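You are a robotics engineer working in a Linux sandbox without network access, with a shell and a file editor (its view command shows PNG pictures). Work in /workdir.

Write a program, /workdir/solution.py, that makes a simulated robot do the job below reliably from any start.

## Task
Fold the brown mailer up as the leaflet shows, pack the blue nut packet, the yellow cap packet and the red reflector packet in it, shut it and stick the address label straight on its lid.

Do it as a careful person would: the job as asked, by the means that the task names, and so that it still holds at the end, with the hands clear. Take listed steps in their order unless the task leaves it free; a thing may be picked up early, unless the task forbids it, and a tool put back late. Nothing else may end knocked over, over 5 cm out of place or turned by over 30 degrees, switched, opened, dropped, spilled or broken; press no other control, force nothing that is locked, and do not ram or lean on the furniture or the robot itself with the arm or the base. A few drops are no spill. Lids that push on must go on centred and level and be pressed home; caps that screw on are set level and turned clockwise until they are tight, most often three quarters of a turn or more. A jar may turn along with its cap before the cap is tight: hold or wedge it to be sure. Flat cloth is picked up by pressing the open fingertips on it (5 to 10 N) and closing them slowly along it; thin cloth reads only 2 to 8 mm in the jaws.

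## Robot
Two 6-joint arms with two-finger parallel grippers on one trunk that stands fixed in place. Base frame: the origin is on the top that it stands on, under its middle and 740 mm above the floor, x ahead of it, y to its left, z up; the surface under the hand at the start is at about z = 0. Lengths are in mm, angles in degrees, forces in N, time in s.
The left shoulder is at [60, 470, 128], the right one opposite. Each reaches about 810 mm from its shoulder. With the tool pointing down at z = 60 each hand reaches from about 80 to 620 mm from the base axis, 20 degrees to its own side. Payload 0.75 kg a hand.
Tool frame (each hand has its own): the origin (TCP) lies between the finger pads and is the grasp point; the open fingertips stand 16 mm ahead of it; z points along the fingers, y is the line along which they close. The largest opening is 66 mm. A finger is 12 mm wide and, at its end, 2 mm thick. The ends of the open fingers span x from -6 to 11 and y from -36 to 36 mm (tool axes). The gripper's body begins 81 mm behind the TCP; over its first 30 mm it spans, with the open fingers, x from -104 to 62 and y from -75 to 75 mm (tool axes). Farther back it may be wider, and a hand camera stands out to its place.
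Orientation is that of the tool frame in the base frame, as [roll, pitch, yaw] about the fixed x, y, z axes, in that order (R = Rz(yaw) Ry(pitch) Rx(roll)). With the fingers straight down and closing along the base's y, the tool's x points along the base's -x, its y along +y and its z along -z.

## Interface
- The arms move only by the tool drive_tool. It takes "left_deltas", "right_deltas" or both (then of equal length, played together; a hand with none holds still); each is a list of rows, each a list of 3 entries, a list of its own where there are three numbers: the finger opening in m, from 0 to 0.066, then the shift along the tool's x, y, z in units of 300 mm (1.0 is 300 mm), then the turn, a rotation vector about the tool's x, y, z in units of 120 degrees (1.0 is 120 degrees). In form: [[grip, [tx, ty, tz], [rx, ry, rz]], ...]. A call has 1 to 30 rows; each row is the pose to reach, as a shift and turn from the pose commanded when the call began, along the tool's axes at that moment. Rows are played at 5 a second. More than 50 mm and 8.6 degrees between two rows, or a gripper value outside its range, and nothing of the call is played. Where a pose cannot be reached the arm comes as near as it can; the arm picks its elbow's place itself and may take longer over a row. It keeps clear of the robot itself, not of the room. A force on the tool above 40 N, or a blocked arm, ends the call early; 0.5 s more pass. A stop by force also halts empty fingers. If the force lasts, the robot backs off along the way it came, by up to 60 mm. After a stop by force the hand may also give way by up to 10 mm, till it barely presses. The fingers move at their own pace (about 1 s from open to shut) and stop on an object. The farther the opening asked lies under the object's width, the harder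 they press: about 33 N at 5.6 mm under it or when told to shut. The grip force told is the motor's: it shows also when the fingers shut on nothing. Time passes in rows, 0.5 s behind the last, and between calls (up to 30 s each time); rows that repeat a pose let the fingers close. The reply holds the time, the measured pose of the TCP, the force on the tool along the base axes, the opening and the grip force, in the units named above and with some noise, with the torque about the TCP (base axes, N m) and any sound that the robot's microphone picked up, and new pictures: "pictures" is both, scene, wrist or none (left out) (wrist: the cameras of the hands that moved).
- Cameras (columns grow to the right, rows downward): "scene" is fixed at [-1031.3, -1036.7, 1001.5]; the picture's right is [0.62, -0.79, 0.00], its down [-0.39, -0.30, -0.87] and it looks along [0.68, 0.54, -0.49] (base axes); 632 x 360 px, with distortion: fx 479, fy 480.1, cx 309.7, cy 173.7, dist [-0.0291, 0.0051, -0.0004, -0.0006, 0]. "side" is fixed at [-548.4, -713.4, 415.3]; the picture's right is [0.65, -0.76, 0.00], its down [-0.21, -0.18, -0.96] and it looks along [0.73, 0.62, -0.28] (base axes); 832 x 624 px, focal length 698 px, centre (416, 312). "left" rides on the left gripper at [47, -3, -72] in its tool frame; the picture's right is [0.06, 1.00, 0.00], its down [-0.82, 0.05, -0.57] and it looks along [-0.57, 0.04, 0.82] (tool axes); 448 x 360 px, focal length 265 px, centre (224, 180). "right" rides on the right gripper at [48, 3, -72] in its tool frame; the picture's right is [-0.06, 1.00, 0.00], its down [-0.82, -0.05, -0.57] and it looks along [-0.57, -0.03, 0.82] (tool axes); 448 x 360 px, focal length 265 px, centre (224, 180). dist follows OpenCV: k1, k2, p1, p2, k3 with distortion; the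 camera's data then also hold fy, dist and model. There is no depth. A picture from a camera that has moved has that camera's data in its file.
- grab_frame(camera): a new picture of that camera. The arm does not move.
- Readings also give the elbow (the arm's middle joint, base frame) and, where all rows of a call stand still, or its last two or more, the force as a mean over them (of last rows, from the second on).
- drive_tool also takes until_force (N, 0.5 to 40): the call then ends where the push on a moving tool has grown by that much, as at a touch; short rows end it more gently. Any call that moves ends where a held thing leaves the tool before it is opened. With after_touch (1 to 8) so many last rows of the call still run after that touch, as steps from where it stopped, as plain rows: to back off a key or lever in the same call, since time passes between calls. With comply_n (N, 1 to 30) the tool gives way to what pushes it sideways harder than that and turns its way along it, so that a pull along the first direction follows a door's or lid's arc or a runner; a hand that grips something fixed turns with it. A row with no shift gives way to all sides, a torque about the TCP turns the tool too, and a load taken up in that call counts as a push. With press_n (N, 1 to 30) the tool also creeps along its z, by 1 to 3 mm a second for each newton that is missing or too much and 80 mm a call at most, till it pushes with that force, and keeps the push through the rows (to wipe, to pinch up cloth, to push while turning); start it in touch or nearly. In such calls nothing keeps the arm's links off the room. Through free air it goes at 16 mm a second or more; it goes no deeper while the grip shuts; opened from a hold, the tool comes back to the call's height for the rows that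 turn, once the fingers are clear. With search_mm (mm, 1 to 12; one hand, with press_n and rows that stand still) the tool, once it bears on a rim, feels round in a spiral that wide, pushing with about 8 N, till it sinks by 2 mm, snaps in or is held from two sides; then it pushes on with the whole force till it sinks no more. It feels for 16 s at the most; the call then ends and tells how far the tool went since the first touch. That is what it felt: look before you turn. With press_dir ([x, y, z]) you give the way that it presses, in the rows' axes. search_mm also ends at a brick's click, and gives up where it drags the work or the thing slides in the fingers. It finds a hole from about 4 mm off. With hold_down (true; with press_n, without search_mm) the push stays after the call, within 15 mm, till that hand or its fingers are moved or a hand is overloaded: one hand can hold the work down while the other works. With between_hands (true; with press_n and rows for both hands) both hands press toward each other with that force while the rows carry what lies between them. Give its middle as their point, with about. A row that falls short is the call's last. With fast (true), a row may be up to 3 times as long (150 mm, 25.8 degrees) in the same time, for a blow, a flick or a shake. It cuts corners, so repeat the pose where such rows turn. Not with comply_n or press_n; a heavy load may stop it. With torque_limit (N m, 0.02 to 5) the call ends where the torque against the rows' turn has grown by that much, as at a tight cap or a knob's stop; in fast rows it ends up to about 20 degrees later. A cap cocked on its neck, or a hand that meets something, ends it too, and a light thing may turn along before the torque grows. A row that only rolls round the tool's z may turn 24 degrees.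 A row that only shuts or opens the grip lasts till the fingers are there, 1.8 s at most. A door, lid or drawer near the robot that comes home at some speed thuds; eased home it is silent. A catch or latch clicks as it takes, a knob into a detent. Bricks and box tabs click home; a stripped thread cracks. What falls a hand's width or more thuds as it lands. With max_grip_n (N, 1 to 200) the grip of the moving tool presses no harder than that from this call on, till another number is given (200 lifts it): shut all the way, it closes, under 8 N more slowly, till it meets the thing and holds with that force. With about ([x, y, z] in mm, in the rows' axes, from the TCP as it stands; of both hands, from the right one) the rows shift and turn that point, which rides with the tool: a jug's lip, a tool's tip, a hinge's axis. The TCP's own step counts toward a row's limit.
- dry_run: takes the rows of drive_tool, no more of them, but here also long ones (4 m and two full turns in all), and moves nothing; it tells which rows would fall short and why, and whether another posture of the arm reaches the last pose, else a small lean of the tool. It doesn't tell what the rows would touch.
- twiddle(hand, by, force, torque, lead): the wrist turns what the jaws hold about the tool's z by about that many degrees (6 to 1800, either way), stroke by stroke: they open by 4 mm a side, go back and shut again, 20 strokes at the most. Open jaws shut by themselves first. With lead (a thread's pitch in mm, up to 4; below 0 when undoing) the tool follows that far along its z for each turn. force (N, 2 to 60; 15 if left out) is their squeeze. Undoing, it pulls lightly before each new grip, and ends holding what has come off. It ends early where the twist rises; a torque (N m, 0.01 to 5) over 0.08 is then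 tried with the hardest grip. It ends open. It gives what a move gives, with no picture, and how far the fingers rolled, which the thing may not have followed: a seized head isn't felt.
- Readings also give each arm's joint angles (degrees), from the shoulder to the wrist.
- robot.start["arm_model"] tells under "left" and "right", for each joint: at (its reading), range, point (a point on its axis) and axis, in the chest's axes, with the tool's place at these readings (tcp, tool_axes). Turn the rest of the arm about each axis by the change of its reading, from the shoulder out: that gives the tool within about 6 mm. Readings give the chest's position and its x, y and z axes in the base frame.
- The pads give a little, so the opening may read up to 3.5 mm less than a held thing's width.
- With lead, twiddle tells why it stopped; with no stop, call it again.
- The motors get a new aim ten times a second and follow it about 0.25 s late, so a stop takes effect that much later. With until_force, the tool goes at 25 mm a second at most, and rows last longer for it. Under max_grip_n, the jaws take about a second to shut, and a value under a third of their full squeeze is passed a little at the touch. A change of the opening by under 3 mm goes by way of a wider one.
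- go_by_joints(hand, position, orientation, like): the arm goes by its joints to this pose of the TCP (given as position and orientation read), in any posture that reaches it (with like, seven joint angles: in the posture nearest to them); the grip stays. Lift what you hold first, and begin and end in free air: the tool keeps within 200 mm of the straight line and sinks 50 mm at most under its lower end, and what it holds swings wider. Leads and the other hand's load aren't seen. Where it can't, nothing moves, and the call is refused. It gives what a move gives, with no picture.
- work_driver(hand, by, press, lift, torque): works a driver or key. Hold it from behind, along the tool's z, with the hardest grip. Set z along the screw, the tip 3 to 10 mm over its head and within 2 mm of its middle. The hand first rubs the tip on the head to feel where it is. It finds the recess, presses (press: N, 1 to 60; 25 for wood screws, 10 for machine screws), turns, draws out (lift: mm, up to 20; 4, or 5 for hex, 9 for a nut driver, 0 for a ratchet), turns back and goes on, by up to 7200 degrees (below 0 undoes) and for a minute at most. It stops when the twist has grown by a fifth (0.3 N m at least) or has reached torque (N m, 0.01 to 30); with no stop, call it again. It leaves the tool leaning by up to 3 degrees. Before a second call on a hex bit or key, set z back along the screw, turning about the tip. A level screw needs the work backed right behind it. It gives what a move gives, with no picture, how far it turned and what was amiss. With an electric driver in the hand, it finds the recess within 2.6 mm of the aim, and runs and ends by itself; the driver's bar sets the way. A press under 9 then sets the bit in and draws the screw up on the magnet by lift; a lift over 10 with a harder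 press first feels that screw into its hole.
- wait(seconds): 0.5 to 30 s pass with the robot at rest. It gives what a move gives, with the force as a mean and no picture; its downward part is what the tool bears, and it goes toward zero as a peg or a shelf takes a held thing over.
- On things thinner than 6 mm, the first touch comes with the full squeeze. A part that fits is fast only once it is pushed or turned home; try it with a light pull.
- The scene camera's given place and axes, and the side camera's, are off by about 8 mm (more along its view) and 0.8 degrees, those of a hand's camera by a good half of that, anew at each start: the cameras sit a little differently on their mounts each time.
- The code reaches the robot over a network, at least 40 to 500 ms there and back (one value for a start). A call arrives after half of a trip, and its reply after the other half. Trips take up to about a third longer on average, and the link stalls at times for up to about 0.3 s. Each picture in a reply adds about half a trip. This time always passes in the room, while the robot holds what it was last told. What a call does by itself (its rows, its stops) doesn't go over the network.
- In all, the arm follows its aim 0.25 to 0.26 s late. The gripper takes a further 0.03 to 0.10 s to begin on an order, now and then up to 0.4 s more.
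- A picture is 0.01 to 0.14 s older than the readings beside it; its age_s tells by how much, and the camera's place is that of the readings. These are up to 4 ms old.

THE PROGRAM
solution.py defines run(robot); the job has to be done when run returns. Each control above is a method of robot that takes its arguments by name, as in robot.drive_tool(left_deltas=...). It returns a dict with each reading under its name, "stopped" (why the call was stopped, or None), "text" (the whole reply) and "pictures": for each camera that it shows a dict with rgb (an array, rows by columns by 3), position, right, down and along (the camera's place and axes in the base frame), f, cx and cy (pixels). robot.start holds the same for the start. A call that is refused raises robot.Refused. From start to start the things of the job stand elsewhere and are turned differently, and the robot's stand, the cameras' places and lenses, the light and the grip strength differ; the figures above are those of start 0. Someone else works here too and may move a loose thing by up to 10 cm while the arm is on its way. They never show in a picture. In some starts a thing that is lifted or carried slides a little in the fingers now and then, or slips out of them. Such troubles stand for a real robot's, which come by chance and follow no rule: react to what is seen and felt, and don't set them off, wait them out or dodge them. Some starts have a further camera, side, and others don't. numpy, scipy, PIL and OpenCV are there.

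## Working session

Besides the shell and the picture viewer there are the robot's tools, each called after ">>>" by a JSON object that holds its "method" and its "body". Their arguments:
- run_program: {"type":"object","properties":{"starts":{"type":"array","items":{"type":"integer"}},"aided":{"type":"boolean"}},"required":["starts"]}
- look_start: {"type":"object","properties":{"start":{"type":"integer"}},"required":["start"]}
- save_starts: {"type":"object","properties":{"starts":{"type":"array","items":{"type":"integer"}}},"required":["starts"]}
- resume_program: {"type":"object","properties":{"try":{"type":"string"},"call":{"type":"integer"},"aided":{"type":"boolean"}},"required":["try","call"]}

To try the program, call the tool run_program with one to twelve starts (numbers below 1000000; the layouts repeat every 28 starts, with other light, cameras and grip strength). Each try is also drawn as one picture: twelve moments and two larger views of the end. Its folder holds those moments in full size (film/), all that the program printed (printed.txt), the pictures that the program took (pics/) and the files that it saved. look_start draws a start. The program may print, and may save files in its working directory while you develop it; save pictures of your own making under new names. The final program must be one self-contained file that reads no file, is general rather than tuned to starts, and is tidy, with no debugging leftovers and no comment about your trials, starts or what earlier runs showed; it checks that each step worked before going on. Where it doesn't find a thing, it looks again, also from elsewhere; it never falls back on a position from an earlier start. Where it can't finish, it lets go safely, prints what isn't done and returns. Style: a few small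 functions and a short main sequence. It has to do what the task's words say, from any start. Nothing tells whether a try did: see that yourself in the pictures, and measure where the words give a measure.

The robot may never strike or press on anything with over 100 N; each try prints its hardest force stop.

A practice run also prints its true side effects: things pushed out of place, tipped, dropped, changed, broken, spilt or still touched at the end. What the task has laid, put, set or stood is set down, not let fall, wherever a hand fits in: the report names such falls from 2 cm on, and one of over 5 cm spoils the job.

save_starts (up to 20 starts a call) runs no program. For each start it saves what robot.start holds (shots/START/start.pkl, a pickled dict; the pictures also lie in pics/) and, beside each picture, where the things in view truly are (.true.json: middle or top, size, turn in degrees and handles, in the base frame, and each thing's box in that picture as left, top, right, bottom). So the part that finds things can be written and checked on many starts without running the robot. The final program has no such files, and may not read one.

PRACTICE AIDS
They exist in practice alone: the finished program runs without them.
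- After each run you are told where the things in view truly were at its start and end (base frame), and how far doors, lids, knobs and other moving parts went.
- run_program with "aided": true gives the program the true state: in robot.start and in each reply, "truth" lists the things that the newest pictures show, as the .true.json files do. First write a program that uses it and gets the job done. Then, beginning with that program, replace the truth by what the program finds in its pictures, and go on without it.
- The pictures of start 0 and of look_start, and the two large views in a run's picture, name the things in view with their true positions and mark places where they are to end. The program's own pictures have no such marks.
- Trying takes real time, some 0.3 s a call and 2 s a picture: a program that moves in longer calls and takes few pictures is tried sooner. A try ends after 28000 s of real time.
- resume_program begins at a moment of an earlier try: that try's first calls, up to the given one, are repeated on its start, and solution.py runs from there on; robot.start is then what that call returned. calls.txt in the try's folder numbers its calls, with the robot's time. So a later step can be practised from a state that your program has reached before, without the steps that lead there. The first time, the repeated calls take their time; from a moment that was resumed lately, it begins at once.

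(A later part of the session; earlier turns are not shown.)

>>> {"method": "run_program", "body": {"starts": [66,58,60,62,65,70,72,78], "aided": true}}

```text
start 66: the program ran to its end; ended at 1278 s after 507 calls; force stops 0; side effects: none; picture: runs/054_start66/film.png
truly, at the start (base frame, mm): brown mailer middle [60.0, 219.0, 2.0], turned -120.0 degrees; blue nut packet middle [45.0, -132.0, 20.0], turned 1.0 degrees; brown mailer inside top [64.0, 217.0, 3.0], turned -120.0 degrees; yellow cap packet middle [55.0, -211.0, 20.0], turned 5.0 degrees; red reflector packet middle [147.0, -165.0, 20.0], turned -85.0 degrees; address label middle [245.0, -160.0, 87.0], turned -87.0 degrees; label feeder middle [288.0, -157.0, 49.0], turned -87.0 degrees; mailer leaflet middle [493.0, 217.0, 133.0], turned -76.0 degrees; brown mailer tuck flap middle [277.0, 92.0, 2.0], turned to -0.0 degrees (shut 90.0, open 0.0); brown mailer left lid wing middle [263.0, 226.0, 2.0], turned to 0.0 degrees (shut 90.0, open 0.0); brown mailer lid middle [207.0, 133.0, 2.0], turned to -0.0 degrees (shut 90.0, open 0.0); spares board middle [177.0, -164.0, 6.0], turned -87.0 degrees; brown mailer left back ear middle [194.0, 280.0, 2.0], turned to 0.0 degrees (shut 90.0, open 0.0); brown mailer back wall middle [134.0, 176.0, 2.0], turned to -0.0 degrees (shut 90.0, open 0.0); brown mailer right lid wing middle [153.0, 39.0, 2.0], turned to 0.0 degrees (shut 90.0, open 0.0); brown mailer right back ear middle [73.0, 73.0, 2.0], turned to 0.0 degrees (shut 90.0, open 0.0)
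truly, at the end (base frame, mm): brown mailer middle [269.0, 56.0, 2.0], turned -93.0 degrees; blue nut packet middle [272.0, -2.0, 11.0], turned 177.0 degrees; brown mailer inside top [273.0, 56.0, 3.0], turned -93.0 degrees; yellow cap packet middle [274.0, 55.0, 11.0], turned 177.0 degrees; red reflector packet middle [278.0, 113.0, 11.0], turned -3.0 degrees; address label middle [268.0, 36.0, 60.0], turned -93.0 degrees; brown mailer left wall top middle [275.0, 151.0, 61.0], turned to 80.4 degrees (shut 90.0, open 0.0); brown mailer right wall top middle [264.0, -39.0, 61.0], turned to 75.6 degrees (shut 90.0, open 0.0); label feeder middle [288.0, -157.0, 49.0], turned -87.0 degrees; brown mailer left lid wing middle [278.0, 143.0, 37.0], turned to 89.0 degrees (shut 90.0, open 0.0); brown mailer left outer wall middle [275.0, 154.0, 31.0], turned to 89.6 degrees (shut 90.0, open 0.0); brown mailer left inner wall middle [274.0, 147.0, 33.0], turned to 98.8 degrees (shut 90.0, open 0.0); brown mailer left front ear middle [243.0, 153.0, 30.0], turned to 89.5 degrees (shut 90.0, open 0.0); brown mailer right lid wing middle [268.0, -32.0, 37.0], turned to 89.0 degrees (shut 90.0, open 0.0); brown mailer right front ear middle [232.0, -37.0, 30.0], turned to 89.5 degrees (shut 90.0, open 0.0); brown mailer right outer wall middle [264.0, -42.0, 31.0], turned to 89.7 degrees (shut 90.0, open 0.0)
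truly, parts that move: brown mailer tuck flap turns from 90 (shut) to 0 (open) degrees: -0 at the start, -0 to 134.9 on the way, 84.8 at the end; brown mailer left lid wing turns from 90 (shut) to 0 (open) degrees: 0 at the start, -0.1 to 165 on the way, 89 at the end; brown mailer lid turns from 90 (shut) to 0 (open) degrees: -0 at the start, -0.1 to 94.4 on the way, 94.4 at the end; brown mailer left back ear turns from 90 (shut) to 0 (open) degrees: 0 at the start, -1.2 to 164.2 on the way, 89.5 at the end; brown mailer back wall turns from 90 (shut) to 0 (open) degrees: -0 at the start, -0 to 92.4 on the way, 88 at the end; brown mailer right lid wing turns from 90 (shut) to 0 (open) degrees: 0 at the start, -5.7 to 165.7 on the way, 89 at the end; brown mailer right back ear turns from 90 (shut) to 0 (open) degrees: 0 at the start, -4.4 to 162.3 on the way, 89.5 at the end; brown mailer left inner wall turns from 90 (shut) to 0 (open) degrees: 0 at the start, 0 to 115.1 on the way, 98.8 at the end
STOP 192 close_roll:1185<side_wall<right_wall stopped in row 4 (right hand): the held thing left the tool; the commanded pose is now the measured one
STOP 229 close_roll:1185<side_wall<right_wall stopped in row 4 (right hand): the held thing left the tool; the commanded pose is now the measured one
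STOP 300 close_roll:1185<side_wall<left_wall stopped in row 4 (left hand): the held thing left the tool; the commanded pose is now the measured one
done 14 ['label'] cpu 38

start 58: the program ran to its end; ended at 718 s after 313 calls; force stops 2, the hardest at 40 N; side effects: none; picture: runs/054_start58/film.png
truly, at the start (base frame, mm): brown mailer middle [106.0, 217.0, 2.0], turned -89.0 degrees; blue nut packet middle [33.0, -126.0, 20.0], turned -6.0 degrees; brown mailer inside top [110.0, 217.0, 3.0], turned -89.0 degrees; yellow cap packet middle [33.0, -206.0, 20.0], turned -2.0 degrees; red reflector packet middle [130.0, -173.0, 20.0], turned -92.0 degrees; address label middle [228.0, -180.0, 87.0], turned -94.0 degrees; label feeder middle [271.0, -183.0, 49.0], turned -94.0 degrees; mailer leaflet middle [489.0, 218.0, 133.0], turned -84.0 degrees; brown mailer right lid wing middle [279.0, 112.0, 2.0], turned to 0.0 degrees (shut 90.0, open 0.0); brown mailer tuck flap middle [357.0, 222.0, 2.0], turned to -0.0 degrees (shut 90.0, open 0.0); brown mailer lid middle [276.0, 220.0, 2.0], turned to -0.0 degrees (shut 90.0, open 0.0); brown mailer right back ear middle [192.0, 99.0, 2.0], turned to 0.0 degrees (shut 90.0, open 0.0); brown mailer back wall middle [192.0, 219.0, 2.0], turned to -0.0 degrees (shut 90.0, open 0.0); spares board middle [160.0, -175.0, 6.0], turned -94.0 degrees; brown mailer left lid wing middle [275.0, 329.0, 2.0], turned to 0.0 degrees (shut 90.0, open 0.0); brown mailer right outer wall middle [108.0, 89.0, 2.0], turned to -0.0 degrees (shut 90.0, open 0.0)
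truly, at the end (base frame, mm): brown mailer middle [229.0, 58.0, 2.0], turned -91.0 degrees; blue nut packet middle [33.0, -126.0, 20.0], turned -6.0 degrees; brown mailer inside top [233.0, 58.0, 3.0], turned -91.0 degrees; yellow cap packet middle [33.0, -206.0, 20.0], turned -2.0 degrees; red reflector packet middle [130.0, -173.0, 20.0], turned -92.0 degrees; address label middle [228.0, -180.0, 87.0], turned -94.0 degrees; brown mailer left lid wing middle [283.0, 166.0, 116.0], turned to 0.1 degrees (shut 90.0, open 0.0); brown mailer tuck flap middle [268.0, 58.0, 194.0], turned to 19.4 degrees (shut 90.0, open 0.0); brown mailer right lid wing middle [281.0, -51.0, 116.0], turned to -1.1 degrees (shut 90.0, open 0.0); brown mailer lid middle [282.0, 58.0, 115.0], turned to 3.8 degrees (shut 90.0, open 0.0); brown mailer right wall top middle [228.0, -37.0, 61.0], turned to 77.4 degrees (shut 90.0, open 0.0); label feeder middle [271.0, -183.0, 49.0], turned -94.0 degrees; brown mailer left back ear middle [269.0, 170.0, 30.0], turned to 45.0 degrees (shut 90.0, open 0.0); brown mailer left front ear middle [170.0, 178.0, 30.0], turned to -9.6 degrees (shut 90.0, open 0.0); brown mailer right outer wall middle [228.0, -40.0, 31.0], turned to 89.7 degrees (shut 90.0, open 0.0); brown mailer right inner wall middle [228.0, -33.0, 33.0], turned to 101.7 degrees (shut 90.0, open 0.0)
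truly, parts that move: brown mailer right lid wing turns from 90 (shut) to 0 (open) degrees: 0 at the start, -5.4 to 0.2 on the way, -1.1 at the end; brown mailer tuck flap turns from 90 (shut) to 0 (open) degrees: -0 at the start, -0 to 50.5 on the way, 19.4 at the end; brown mailer lid turns from 90 (shut) to 0 (open) degrees: -0 at the start, -0 to 17.5 on the way, 3.8 at the end; brown mailer right back ear turns from 90 (shut) to 0 (open) degrees: 0 at the start, -4.7 to 160.2 on the way, 89.5 at the end; brown mailer back wall turns from 90 (shut) to 0 (open) degrees: -0 at the start, -0 to 92.4 on the way, 89.9 at the end; brown mailer left lid wing turns from 90 (shut) to 0 (open) degrees: 0 at the start, 0 to 0.2 on the way, 0.1 at the end; brown mailer right outer wall turns from 90 (shut) to 0 (open) degrees: -0 at the start, -5.8 to 90.4 on the way, 89.7 at the end; brown mailer left back ear turns from 90 (shut) to 0 (open) degrees: 0 at the start, -1.2 to 81.3 on the way, 45 at the end
front wall: the front flap would not lift
STOP 213 close_roll:1185<side_wall<right_wall stopped in row 4 (right hand): the held thing left the tool; the commanded pose is now the measured one
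STOP 289 fold_flap:1100<ears stopped in row 19 (left hand): the force on the tool passed its limit at 40 N (the readings are from after the
left ears: stopped in row 19 (left hand): the force on the tool passed its limit at 40 N (the readings are from after the stop); the commanded pose is now the measured one
STOP 306 fold_flap:1098<ears stopped in row 2 (left hand): the force on the tool passed its limit at 40 N (the readings are from after the 
left ears: stopped in row 2 (left hand): the force on the tool passed its limit at 40 N (the readings are from after the stop); the commanded pose is now the measured one
FAILED left ears
done 4 ['right wall'] cpu 26

start 60: the program ran to its end; ended at 230 s after 104 calls; force stops 0; side effects: none; picture: runs/054_start60/film.png
truly, at the start (base frame, mm): brown mailer middle [84.0, 196.0, 2.0], turned -106.0 degrees; blue nut packet middle [33.0, -176.0, 20.0], turned -4.0 degrees; brown mailer inside top [87.0, 194.0, 3.0], turned -106.0 degrees; yellow cap packet middle [35.0, -256.0, 20.0], turned 0.0 degrees; red reflector packet middle [132.0, -219.0, 20.0], turned -90.0 degrees; address label middle [230.0, -222.0, 87.0], turned -92.0 degrees; yellow cloth middle [376.0, 582.0, 18.0], its own corners [[260.0, 544.0, 1.0], [351.0, 577.0, 1.0], [494.0, 677.0, 1.0], [386.0, 536.0, 55.0]], 21% lying open; label feeder middle [272.0, -224.0, 49.0], turned -92.0 degrees; brown mailer left lid wing middle [278.0, 254.0, 2.0], turned to 0.0 degrees (shut 90.0, open 0.0); brown mailer left back ear middle [197.0, 288.0, 2.0], turned to 0.0 degrees (shut 90.0, open 0.0); brown mailer left inner wall middle [136.0, 382.0, 2.0], turned to 0.0 degrees (shut 90.0, open 0.0); brown mailer left wall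 top middle [127.0, 350.0, 2.0], turned to 0.0 degrees (shut 90.0, open 0.0); spares board middle [162.0, -220.0, 6.0], turned -92.0 degrees; brown mailer left outer wall middle [118.0, 319.0, 2.0], turned to -0.0 degrees (shut 90.0, open 0.0); mailer leaflet middle [503.0, 124.0, 133.0], turned -90.0 degrees; brown mailer tuck flap middle [325.0, 128.0, 2.0], turned to -0.0 degrees (shut 90.0, open 0.0)
truly, at the end (base frame, mm): brown mailer middle [142.0, 199.0, 2.0], turned -91.0 degrees; blue nut packet middle [33.0, -176.0, 20.0], turned -4.0 degrees; brown mailer inside top [146.0, 199.0, 3.0], turned -91.0 degrees; yellow cap packet middle [35.0, -256.0, 20.0], turned 0.0 degrees; red reflector packet middle [132.0, -219.0, 20.0], turned -90.0 degrees; address label middle [230.0, -222.0, 87.0], turned -92.0 degrees; brown mailer left back ear middle [228.0, 317.0, 2.0], turned to 0.3 degrees (shut 90.0, open 0.0); brown mailer left outer wall middle [143.0, 327.0, 2.0], turned to -0.0 degrees (shut 90.0, open 0.0); brown mailer right wall top middle [140.0, 38.0, 2.0], turned to 0.0 degrees (shut 90.0, open 0.0); brown mailer left wall top middle [144.0, 360.0, 2.0], turned to -0.0 degrees (shut 90.0, open 0.0); brown mailer right inner wall middle [139.0, 6.0, 2.0], turned to 0.0 degrees (shut 90.0, open 0.0); brown mailer right outer wall middle [140.0, 71.0, 2.0], turned to -0.0 degrees (shut 90.0, open 0.0); brown mailer left inner wall middle [144.0, 392.0, 2.0], turned to -0.0 degrees (shut 90.0, open 0.0); brown mailer right back ear middle [225.0, 78.0, 2.0], turned to 0.6 degrees (shut 90.0, open 0.0); brown mailer left lid wing middle [314.0, 305.0, 2.0], turned to 0.4 degrees (shut 90.0, open 0.0); brown mailer right front ear middle [56.0, 80.0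, 8.0], turned to 0.1 degrees (shut 90.0, open 0.0)
truly, parts that move: brown mailer left lid wing turns from 90 (shut) to 0 (open) degrees: 0 at the start, 0 to 0.4 on the way, 0.4 at the end; brown mailer left back ear turns from 90 (shut) to 0 (open) degrees: 0 at the start, 0 to 0.4 on the way, 0.3 at the end; brown mailer left inner wall turns from 90 (shut) to 0 (open) degrees: 0 at the start, 0 to 0 on the way, -0 at the end; brown mailer left wall top turns from 90 (shut) to 0 (open) degrees: 0 at the start, 0 to 0 on the way, -0 at the end; brown mailer left outer wall turns from 90 (shut) to 0 (open) degrees: -0 at the start, -0 to 0.2 on the way, -0 at the end; brown mailer tuck flap turns from 90 (shut) to 0 (open) degrees: -0 at the start, -0 to 0.4 on the way, 0.3 at the end; brown mailer left front ear turns from 90 (shut) to 0 (open) degrees: -0 at the start, -0 to -0 on the way, 0 at the end; brown mailer back wall turns from 90 (shut) to 0 (open) degrees: -0 at the start, -0.2 to 2.1 on the way, -0.2 at the end
STOP 80 front_wall:1013 stopped in row 16 (left hand): the held thing left the tool; the commanded pose is now the measured one
front wall: stopped in row 16 (left hand): the held thing left the tool; the commanded pose is now the measured one
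STOP 100 front_wall:1013 stopped in row 16 (left hand): the held thing left the tool; the commanded pose is now the measured one
front wall: stopped in row 16 (left hand): the held thing left the tool; the commanded pose is now the measured one
FAILED front wall
done 0 [] cpu 17

start 62: the program ran to its end; ended at 484 s after 225 calls; force stops 0; side effects: none; picture: runs/054_start62/film.png
truly, at the start (base frame, mm): brown mailer middle [107.0, 201.0, 2.0], turned -83.0 degrees; blue nut packet middle [62.0, -165.0, 20.0], turned -11.0 degrees; brown mailer inside top [111.0, 202.0, 3.0], turned -83.0 degrees; yellow cap packet middle [55.0, -245.0, 20.0], turned -7.0 degrees; red reflector packet middle [155.0, -220.0, 20.0], turned -97.0 degrees; address label middle [252.0, -235.0, 87.0], turned -99.0 degrees; brown mailer right lid wing middle [291.0, 116.0, 2.0], turned to 0.0 degrees (shut 90.0, open 0.0); brown mailer right back ear middle [206.0, 93.0, 2.0], turned to 0.0 degrees (shut 90.0, open 0.0); label feeder middle [294.0, -242.0, 49.0], turned -99.0 degrees; mailer leaflet middle [515.0, 214.0, 133.0], turned -79.0 degrees; brown mailer tuck flap middle [356.0, 234.0, 2.0], turned to -0.0 degrees (shut 90.0, open 0.0); brown mailer lid middle [276.0, 223.0, 2.0], turned to -0.0 degrees (shut 90.0, open 0.0); brown mailer right inner wall middle [132.0, 10.0, 2.0], turned to 0.0 degrees (shut 90.0, open 0.0); brown mailer right wall top middle [127.0, 42.0, 2.0], turned to 0.0 degrees (shut 90.0, open 0.0); brown mailer right outer wall middle [123.0, 74.0, 2.0], turned to -0.0 degrees (shut 90.0, open 0.0); brown mailer back wall middle [192.0, 212.0, 2.0], turned to -0.0 degrees (shut 90.0, open 0.0)
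truly, at the end (base frame, mm): brown mailer middle [213.0, 163.0, 2.0], turned -90.0 degrees; blue nut packet middle [62.0, -165.0, 20.0], turned -11.0 degrees; brown mailer inside top [217.0, 163.0, 3.0], turned -90.0 degrees; yellow cap packet middle [55.0, -245.0, 20.0], turned -7.0 degrees; red reflector packet middle [155.0, -220.0, 20.0], turned -97.0 degrees; address label middle [252.0, -235.0, 87.0], turned -99.0 degrees; brown mailer left lid wing middle [306.0, 272.0, 110.0], turned to 0.2 degrees (shut 90.0, open 0.0); brown mailer right lid wing middle [307.0, 55.0, 110.0], turned to -1.1 degrees (shut 90.0, open 0.0); brown mailer tuck flap middle [321.0, 164.0, 188.0], turned to 20.6 degrees (shut 90.0, open 0.0); brown mailer right inner wall middle [214.0, 57.0, 62.0], turned to 67.7 degrees (shut 90.0, open 0.0); brown mailer right wall top middle [214.0, 29.0, 51.0], turned to 45.7 degrees (shut 90.0, open 0.0); brown mailer lid middle [306.0, 164.0, 110.0], turned to 2.9 degrees (shut 90.0, open 0.0); brown mailer left back ear middle [279.0, 284.0, 28.0], turned to -0.7 degrees (shut 90.0, open 0.0); brown mailer right back ear middle [256.0, 67.0, 37.0], turned to 86.1 degrees (shut 90.0, open 0.0); brown mailer right outer wall middle [214.0, 47.0, 25.0], turned to 51.6 degrees (shut 90.0, open 0.0); brown mailer right front ear middle [179.0, 66.0, 32.0], turned to 84.0 degrees (shut 90.0, open 0.0)
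truly, parts that move: brown mailer right lid wing turns from 90 (shut) to 0 (open) degrees: 0 at the start, -5.8 to 0.4 on the way, -1.1 at the end; brown mailer right back ear turns from 90 (shut) to 0 (open) degrees: 0 at the start, -4.7 to 161.7 on the way, 86.1 at the end; brown mailer tuck flap turns from 90 (shut) to 0 (open) degrees: -0 at the start, -0 to 50.6 on the way, 20.6 at the end; brown mailer lid turns from 90 (shut) to 0 (open) degrees: -0 at the start, -0.1 to 17.6 on the way, 2.9 at the end; brown mailer right inner wall turns from 90 (shut) to 0 (open) degrees: 0 at the start, 0 to 119.4 on the way, 67.7 at the end; brown mailer right wall top turns from 90 (shut) to 0 (open) degrees: 0 at the start, -0.9 to 91.9 on the way, 45.7 at the end; brown mailer right outer wall turns from 90 (shut) to 0 (open) degrees: -0 at the start, -4.1 to 90.4 on the way, 51.6 at the end; brown mailer back wall turns from 90 (shut) to 0 (open) degrees: -0 at the start, -0 to 92.4 on the way, 70 at the end
STOP 165 close_roll:1185<side_wall<right_wall stopped in row 4 (right hand): the held thing left the tool; the commanded pose is now the measured one
STOP 202 close_roll:1185<side_wall<right_wall stopped in row 4 (right hand): the held thing left the tool; the commanded pose is now the measured one
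FAILED right wall
done 3 ['right ears'] cpu 28

start 65: the program ran to its end; ended at 787 s after 344 calls; force stops 0; side effects: none; picture: runs/054_start65/film.png
truly, at the start (base frame, mm): brown mailer middle [65.0, 182.0, 2.0], turned -64.0 degrees; blue nut packet middle [53.0, -115.0, 20.0], turned -3.0 degrees; brown mailer inside top [69.0, 183.0, 3.0], turned -64.0 degrees; yellow cap packet middle [56.0, -195.0, 20.0], turned 1.0 degrees; red reflector packet middle [152.0, -158.0, 20.0], turned -89.0 degrees; address label middle [250.0, -160.0, 87.0], turned -91.0 degrees; label feeder middle [293.0, -162.0, 49.0], turned -91.0 degrees; brown mailer right lid wing middle [267.0, 158.0, 2.0], turned to 0.0 degrees (shut 90.0, open 0.0); mailer leaflet middle [531.0, 179.0, 133.0], turned -77.0 degrees; brown mailer right back ear middle [194.0, 110.0, 2.0], turned to 0.0 degrees (shut 90.0, open 0.0); brown mailer lid middle [219.0, 255.0, 2.0], turned to -0.0 degrees (shut 90.0, open 0.0); brown mailer tuck flap middle [292.0, 290.0, 2.0], turned to -0.0 degrees (shut 90.0, open 0.0); spares board middle [182.0, -159.0, 6.0], turned -91.0 degrees; brown mailer right wall top middle [135.0, 37.0, 2.0], turned to 0.0 degrees (shut 90.0, open 0.0); brown mailer right inner wall middle [149.0, 7.0, 2.0], turned to 0.0 degrees (shut 90.0, open 0.0); brown mailer back wall middle [143.0, 219.0, 2.0], turned to -0.0 degrees (shut 90.0, open 0.0)
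truly, at the end (base frame, mm): brown mailer middle [236.0, 62.0, 2.0], turned -82.0 degrees; blue nut packet middle [53.0, -115.0, 20.0], turned -3.0 degrees; brown mailer inside top [240.0, 63.0, 3.0], turned -82.0 degrees; yellow cap packet middle [56.0, -195.0, 20.0], turned 1.0 degrees; red reflector packet middle [152.0, -158.0, 20.0], turned -89.0 degrees; address label middle [250.0, -160.0, 87.0], turned -91.0 degrees; brown mailer left lid wing middle [272.0, 177.0, 116.0], turned to 0.1 degrees (shut 90.0, open 0.0); brown mailer tuck flap middle [274.0, 68.0, 194.0], turned to 19.5 degrees (shut 90.0, open 0.0); brown mailer right lid wing middle [303.0, -38.0, 116.0], turned to -0.9 degrees (shut 90.0, open 0.0); brown mailer right wall top middle [249.0, -32.0, 61.0], turned to 79.4 degrees (shut 90.0, open 0.0); brown mailer lid middle [288.0, 70.0, 115.0], turned to 2.9 degrees (shut 90.0, open 0.0); label feeder middle [293.0, -162.0, 49.0], turned -91.0 degrees; brown mailer left inner wall middle [210.0, 245.0, 26.0], turned to 0.6 degrees (shut 90.0, open 0.0); brown mailer left back ear middle [260.0, 182.0, 30.0], turned to 38.0 degrees (shut 90.0, open 0.0); brown mailer right front ear middle [218.0, -36.0, 30.0], turned to 89.5 degrees (shut 90.0, open 0.0); brown mailer right outer wall middle [250.0, -35.0, 31.0], turned to 89.7 degrees (shut 90.0, open 0.0)
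truly, parts that move: brown mailer right lid wing turns from 90 (shut) to 0 (open) degrees: 0 at the start, -4.9 to 0.2 on the way, -0.9 at the end; brown mailer right back ear turns from 90 (shut) to 0 (open) degrees: 0 at the start, -4.4 to 159.3 on the way, 89.5 at the end; brown mailer lid turns from 90 (shut) to 0 (open) degrees: -0 at the start, -0.1 to 17.8 on the way, 2.9 at the end; brown mailer tuck flap turns from 90 (shut) to 0 (open) degrees: -0 at the start, -0 to 50.8 on the way, 19.5 at the end; brown mailer right wall top turns from 90 (shut) to 0 (open) degrees: 0 at the start, -1.1 to 96.1 on the way, 79.4 at the end; brown mailer right inner wall turns from 90 (shut) to 0 (open) degrees: 0 at the start, 0 to 120.9 on the way, 100.8 at the end; brown mailer back wall turns from 90 (shut) to 0 (open) degrees: -0 at the start, -0 to 92.4 on the way, 90.7 at the end; brown mailer left lid wing turns from 90 (shut) to 0 (open) degrees: 0 at the start, 0 to 0.3 on the way, 0.1 at the end
STOP 82 lever:944<prise<front_wall stopped in row 7 (left hand): the held thing left the tool; the commanded pose is now the measured one
STOP 180 close_roll:1185<side_wall<right_wall stopped in row 4 (right hand): the held thing left the tool; the commanded pose is now the measured one
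FAILED left wall
done 5 ['left ears'] cpu 26

start 70: the program ran to its end; ended at 624 s after 241 calls; force stops 0; side effects: none; picture: runs/054_start70/film.png
truly, at the start (base frame, mm): brown mailer middle [64.0, 181.0, 2.0], turned -107.0 degrees; blue nut packet middle [20.0, -151.0, 20.0], turned -8.0 degrees; brown mailer inside top [68.0, 180.0, 3.0], turned -107.0 degrees; yellow cap packet middle [17.0, -231.0, 20.0], turned -4.0 degrees; red reflector packet middle [116.0, -201.0, 20.0], turned -94.0 degrees; address label middle [213.0, -211.0, 87.0], turned -96.0 degrees; brown mailer right lid wing middle [196.0, 27.0, 2.0], turned to 0.0 degrees (shut 90.0, open 0.0); brown mailer tuck flap middle [304.0, 107.0, 2.0], turned to -0.0 degrees (shut 90.0, open 0.0); mailer leaflet middle [492.0, 103.0, 133.0], turned -95.0 degrees; brown mailer lid middle [227.0, 131.0, 2.0], turned to -0.0 degrees (shut 90.0, open 0.0); label feeder middle [256.0, -215.0, 49.0], turned -96.0 degrees; brown mailer right back ear middle [109.0, 42.0, 2.0], turned to 0.0 degrees (shut 90.0, open 0.0); brown mailer back wall middle [146.0, 156.0, 2.0], turned to -0.0 degrees (shut 90.0, open 0.0); brown mailer left lid wing middle [260.0, 235.0, 2.0], turned to 0.0 degrees (shut 90.0, open 0.0); spares board middle [145.0, -204.0, 6.0], turned -96.0 degrees; brown mailer right outer wall middle [26.0, 59.0, 2.0], turned to -0.0 degrees (shut 90.0, open 0.0)
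truly, at the end (base frame, mm): brown mailer middle [212.0, 167.0, 2.0], turned -91.0 degrees; blue nut packet middle [20.0, -151.0, 20.0], turned -8.0 degrees; brown mailer inside top [216.0, 167.0, 3.0], turned -91.0 degrees; yellow cap packet middle [17.0, -231.0, 20.0], turned -4.0 degrees; red reflector packet middle [116.0, -201.0, 20.0], turned -94.0 degrees; address label middle [213.0, -211.0, 87.0], turned -96.0 degrees; brown mailer left lid wing middle [303.0, 274.0, 112.0], turned to 0.3 degrees (shut 90.0, open 0.0); brown mailer right lid wing middle [299.0, 57.0, 111.0], turned to -0.9 degrees (shut 90.0, open 0.0); brown mailer tuck flap middle [312.0, 165.0, 190.0], turned to 19.5 degrees (shut 90.0, open 0.0); brown mailer right inner wall middle [209.0, 58.0, 64.0], turned to 71.3 degrees (shut 90.0, open 0.0); brown mailer right wall top middle [209.0, 31.0, 51.0], turned to 38.5 degrees (shut 90.0, open 0.0); brown mailer lid middle [300.0, 165.0, 111.0], turned to 3.0 degrees (shut 90.0, open 0.0); brown mailer right back ear middle [251.0, 71.0, 36.0], turned to 87.8 degrees (shut 90.0, open 0.0); brown mailer left back ear middle [279.0, 286.0, 28.0], turned to -0.9 degrees (shut 90.0, open 0.0); brown mailer right outer wall middle [209.0, 50.0, 24.0], turned to 50.4 degrees (shut 90.0, open 0.0); brown mailer right front ear middle [176.0, 70.0, 31.0], turned to 84.1 degrees (shut 90.0, open 0.0)
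truly, parts that move: brown mailer right lid wing turns from 90 (shut) to 0 (open) degrees: 0 at the start, -5.7 to 0.3 on the way, -0.9 at the end; brown mailer tuck flap turns from 90 (shut) to 0 (open) degrees: -0 at the start, -0 to 50.1 on the way, 19.5 at the end; brown mailer lid turns from 90 (shut) to 0 (open) degrees: -0 at the start, -0.1 to 17.5 on the way, 3 at the end; brown mailer right back ear turns from 90 (shut) to 0 (open) degrees: 0 at the start, -4.7 to 164.1 on the way, 87.8 at the end; brown mailer back wall turns from 90 (shut) to 0 (open) degrees: -0 at the start, -0 to 92.4 on the way, 72 at the end; brown mailer left lid wing turns from 90 (shut) to 0 (open) degrees: 0 at the start, 0 to 0.4 on the way, 0.3 at the end; brown mailer right outer wall turns from 90 (shut) to 0 (open) degrees: -0 at the start, -5.1 to 90.4 on the way, 50.4 at the end; brown mailer left back ear turns from 90 (shut) to 0 (open) degrees: 0 at the start, -1.1 to 0.2 on the way, -0.9 at the end
STOP 83 lever:944<prise<front_wall stopped in row 7 (left hand): the held thing left the tool; the commanded pose is now the measured one
STOP 184 close_roll:1185<side_wall<right_wall stopped in row 4 (right hand): the held thing left the tool; the commanded pose is now the measured one
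FAILED right wall
done 3 ['right ears'] cpu 22

start 72: the program ran to its end; ended at 555 s after 242 calls; force stops 0; side effects: none; picture: runs/054_start72/film.png
truly, at the start (base frame, mm): brown mailer middle [86.0, 177.0, 2.0], turned -108.0 degrees; blue nut packet middle [29.0, -156.0, 20.0], turned -10.0 degrees; brown mailer inside top [90.0, 176.0, 3.0], turned -108.0 degrees; yellow cap packet middle [23.0, -236.0, 20.0], turned -6.0 degrees; red reflector packet middle [122.0, -209.0, 20.0], turned -96.0 degrees; address label middle [219.0, -223.0, 87.0], turned -98.0 degrees; brown mailer right lid wing middle [216.0, 21.0, 2.0], turned to 0.0 degrees (shut 90.0, open 0.0); brown mailer tuck flap middle [325.0, 100.0, 2.0], turned to -0.0 degrees (shut 90.0, open 0.0); brown mailer lid middle [248.0, 125.0, 2.0], turned to -0.0 degrees (shut 90.0, open 0.0); brown mailer right back ear middle [130.0, 37.0, 2.0], turned to 0.0 degrees (shut 90.0, open 0.0); brown mailer back wall middle [168.0, 151.0, 2.0], turned to -0.0 degrees (shut 90.0, open 0.0); label feeder middle [262.0, -228.0, 49.0], turned -98.0 degrees; brown mailer left lid wing middle [282.0, 228.0, 2.0], turned to 0.0 degrees (shut 90.0, open 0.0); mailer leaflet middle [505.0, 216.0, 133.0], turned -99.0 degrees; brown mailer right outer wall middle [47.0, 55.0, 2.0], turned to -0.0 degrees (shut 90.0, open 0.0); brown mailer right inner wall middle [27.0, -7.0, 2.0], turned to 0.0 degrees (shut 90.0, open 0.0)
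truly, at the end (base frame, mm): brown mailer middle [213.0, 167.0, 2.0], turned -90.0 degrees; blue nut packet middle [29.0, -156.0, 20.0], turned -10.0 degrees; brown mailer inside top [217.0, 167.0, 3.0], turned -90.0 degrees; yellow cap packet middle [23.0, -236.0, 20.0], turned -6.0 degrees; red reflector packet middle [122.0, -209.0, 20.0], turned -96.0 degrees; address label middle [219.0, -223.0, 87.0], turned -98.0 degrees; brown mailer left lid wing middle [306.0, 275.0, 110.0], turned to 0.2 degrees (shut 90.0, open 0.0); brown mailer tuck flap middle [321.0, 166.0, 188.0], turned to 19.9 degrees (shut 90.0, open 0.0); brown mailer right lid wing middle [306.0, 58.0, 110.0], turned to -1.4 degrees (shut 90.0, open 0.0); brown mailer right inner wall middle [213.0, 59.0, 65.0], turned to 72.1 degrees (shut 90.0, open 0.0); brown mailer right wall top middle [213.0, 31.0, 51.0], turned to 36.2 degrees (shut 90.0, open 0.0); brown mailer lid middle [306.0, 166.0, 109.0], turned to 2.5 degrees (shut 90.0, open 0.0); brown mailer left back ear middle [279.0, 286.0, 28.0], turned to -0.8 degrees (shut 90.0, open 0.0); brown mailer right back ear middle [255.0, 71.0, 37.0], turned to 88.1 degrees (shut 90.0, open 0.0); brown mailer right outer wall middle [213.0, 50.0, 25.0], turned to 51.6 degrees (shut 90.0, open 0.0); brown mailer right front ear middle [179.0, 69.0, 31.0], turned to 84.0 degrees (shut 90.0, open 0.0)
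truly, parts that move: brown mailer right lid wing turns from 90 (shut) to 0 (open) degrees: 0 at the start, -5.9 to 0.4 on the way, -1.4 at the end; brown mailer tuck flap turns from 90 (shut) to 0 (open) degrees: -0 at the start, -0 to 50.1 on the way, 19.9 at the end; brown mailer lid turns from 90 (shut) to 0 (open) degrees: -0 at the start, -0.1 to 17.4 on the way, 2.5 at the end; brown mailer right back ear turns from 90 (shut) to 0 (open) degrees: 0 at the start, -4.6 to 164.8 on the way, 88.1 at the end; brown mailer back wall turns from 90 (shut) to 0 (open) degrees: -0 at the start, -0 to 92.4 on the way, 70.1 at the end; brown mailer left lid wing turns from 90 (shut) to 0 (open) degrees: 0 at the start, 0 to 0.2 on the way, 0.2 at the end; brown mailer right outer wall turns from 90 (shut) to 0 (open) degrees: -0 at the start, -6.3 to 90.5 on the way, 51.6 at the end; brown mailer right inner wall turns from 90 (shut) to 0 (open) degrees: 0 at the start, 0 to 121.8 on the way, 72.1 at the end
STOP 68 lever:944<prise<front_wall stopped in row 7 (left hand): the held thing left the tool; the commanded pose is now the measured one
right ears: the right hand falls short of [148.  58.  41.]
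STOP 184 close_roll:1185<side_wall<right_wall stopped in row 4 (right hand): the held thing left the tool; the commanded pose is now the measured one
STOP 219 close_roll:1185<side_wall<right_wall stopped in row 4 (right hand): the held thing left the tool; the commanded pose is now the measured one
FAILED right wall
done 3 ['right ears'] cpu 22

start 78: the program ran to its end; ended at 533 s after 220 calls; force stops 0; side effects: none; picture: runs/054_start78/film.png
truly, at the start (base frame, mm): brown mailer middle [107.0, 211.0, 2.0], turned -106.0 degrees; blue nut packet middle [41.0, -157.0, 20.0], turned -3.0 degrees; brown mailer inside top [111.0, 210.0, 3.0], turned -106.0 degrees; yellow cap packet middle [44.0, -238.0, 20.0], turned 1.0 degrees; red reflector packet middle [140.0, -199.0, 20.0], turned -89.0 degrees; address label middle [238.0, -201.0, 87.0], turned -91.0 degrees; brown mailer tuck flap middle [349.0, 143.0, 2.0], turned to -0.0 degrees (shut 90.0, open 0.0); brown mailer right lid wing middle [243.0, 60.0, 2.0], turned to 0.0 degrees (shut 90.0, open 0.0); brown mailer lid middle [271.0, 165.0, 2.0], turned to -0.0 degrees (shut 90.0, open 0.0); label feeder middle [281.0, -202.0, 49.0], turned -91.0 degrees; mailer leaflet middle [522.0, 177.0, 133.0], turned -75.0 degrees; brown mailer right back ear middle [156.0, 73.0, 2.0], turned to 0.0 degrees (shut 90.0, open 0.0); brown mailer back wall middle [190.0, 188.0, 2.0], turned to -0.0 degrees (shut 90.0, open 0.0); brown mailer left lid wing middle [301.0, 269.0, 2.0], turned to 0.0 degrees (shut 90.0, open 0.0); spares board middle [170.0, -200.0, 6.0], turned -91.0 degrees; brown mailer left back ear middle [221.0, 304.0, 2.0], turned to 0.0 degrees (shut 90.0, open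 0.0)
truly, at the end (base frame, mm): brown mailer middle [203.0, 173.0, 2.0], turned -89.0 degrees; blue nut packet middle [41.0, -157.0, 20.0], turned -3.0 degrees; brown mailer inside top [207.0, 173.0, 3.0], turned -89.0 degrees; yellow cap packet middle [44.0, -238.0, 20.0], turned 1.0 degrees; red reflector packet middle [140.0, -199.0, 20.0], turned -89.0 degrees; address label middle [238.0, -201.0, 87.0], turned -91.0 degrees; brown mailer left lid wing middle [293.0, 283.0, 111.0], turned to 0.1 degrees (shut 90.0, open 0.0); brown mailer right lid wing middle [296.0, 66.0, 111.0], turned to -1.4 degrees (shut 90.0, open 0.0); brown mailer tuck flap middle [309.0, 175.0, 188.0], turned to 20.4 degrees (shut 90.0, open 0.0); brown mailer right inner wall middle [204.0, 65.0, 65.0], turned to 72.1 degrees (shut 90.0, open 0.0); brown mailer right wall top middle [204.0, 38.0, 51.0], turned to 35.8 degrees (shut 90.0, open 0.0); brown mailer lid middle [294.0, 174.0, 110.0], turned to 1.3 degrees (shut 90.0, open 0.0); brown mailer left back ear middle [267.0, 294.0, 28.0], turned to -0.8 degrees (shut 90.0, open 0.0); brown mailer right back ear middle [246.0, 78.0, 36.0], turned to 87.4 degrees (shut 90.0, open 0.0); brown mailer right outer wall middle [204.0, 56.0, 25.0], turned to 51.3 degrees (shut 90.0, open 0.0); brown mailer right front ear middle [170.0, 76.0, 32.0], turned to 85.4 degrees (shut 90.0, open 0.0)
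truly, parts that move: brown mailer tuck flap turns from 90 (shut) to 0 (open) degrees: -0 at the start, -0 to 49.7 on the way, 20.4 at the end; brown mailer right lid wing turns from 90 (shut) to 0 (open) degrees: 0 at the start, -5.6 to 0.4 on the way, -1.4 at the end; brown mailer lid turns from 90 (shut) to 0 (open) degrees: -0 at the start, -1.9 to 16 on the way, 1.3 at the end; brown mailer right back ear turns from 90 (shut) to 0 (open) degrees: 0 at the start, -4.6 to 161.7 on the way, 87.4 at the end; brown mailer back wall turns from 90 (shut) to 0 (open) degrees: -0 at the start, -0 to 92.4 on the way, 71.4 at the end; brown mailer left lid wing turns from 90 (shut) to 0 (open) degrees: 0 at the start, 0 to 0.2 on the way, 0.1 at the end; brown mailer left back ear turns from 90 (shut) to 0 (open) degrees: 0 at the start, -1.1 to 0.1 on the way, -0.8 at the end; brown mailer left wall top turns from 90 (shut) to 0 (open) degrees: 0 at the start, 0 to 0.6 on the way, 0.6 at the end
STOP 60 lever:944<prise<front_wall stopped in row 7 (left hand): the held thing left the tool; the commanded pose is now the measured one
STOP 161 close_roll:1185<side_wall<right_wall stopped in row 4 (right hand): the held thing left the tool; the commanded pose is now the measured one
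STOP 197 close_roll:1185<side_wall<right_wall stopped in row 4 (right hand): the held thing left the tool; the commanded pose is now the measured one
FAILED right wall
done 3 ['right ears'] cpu 20
```

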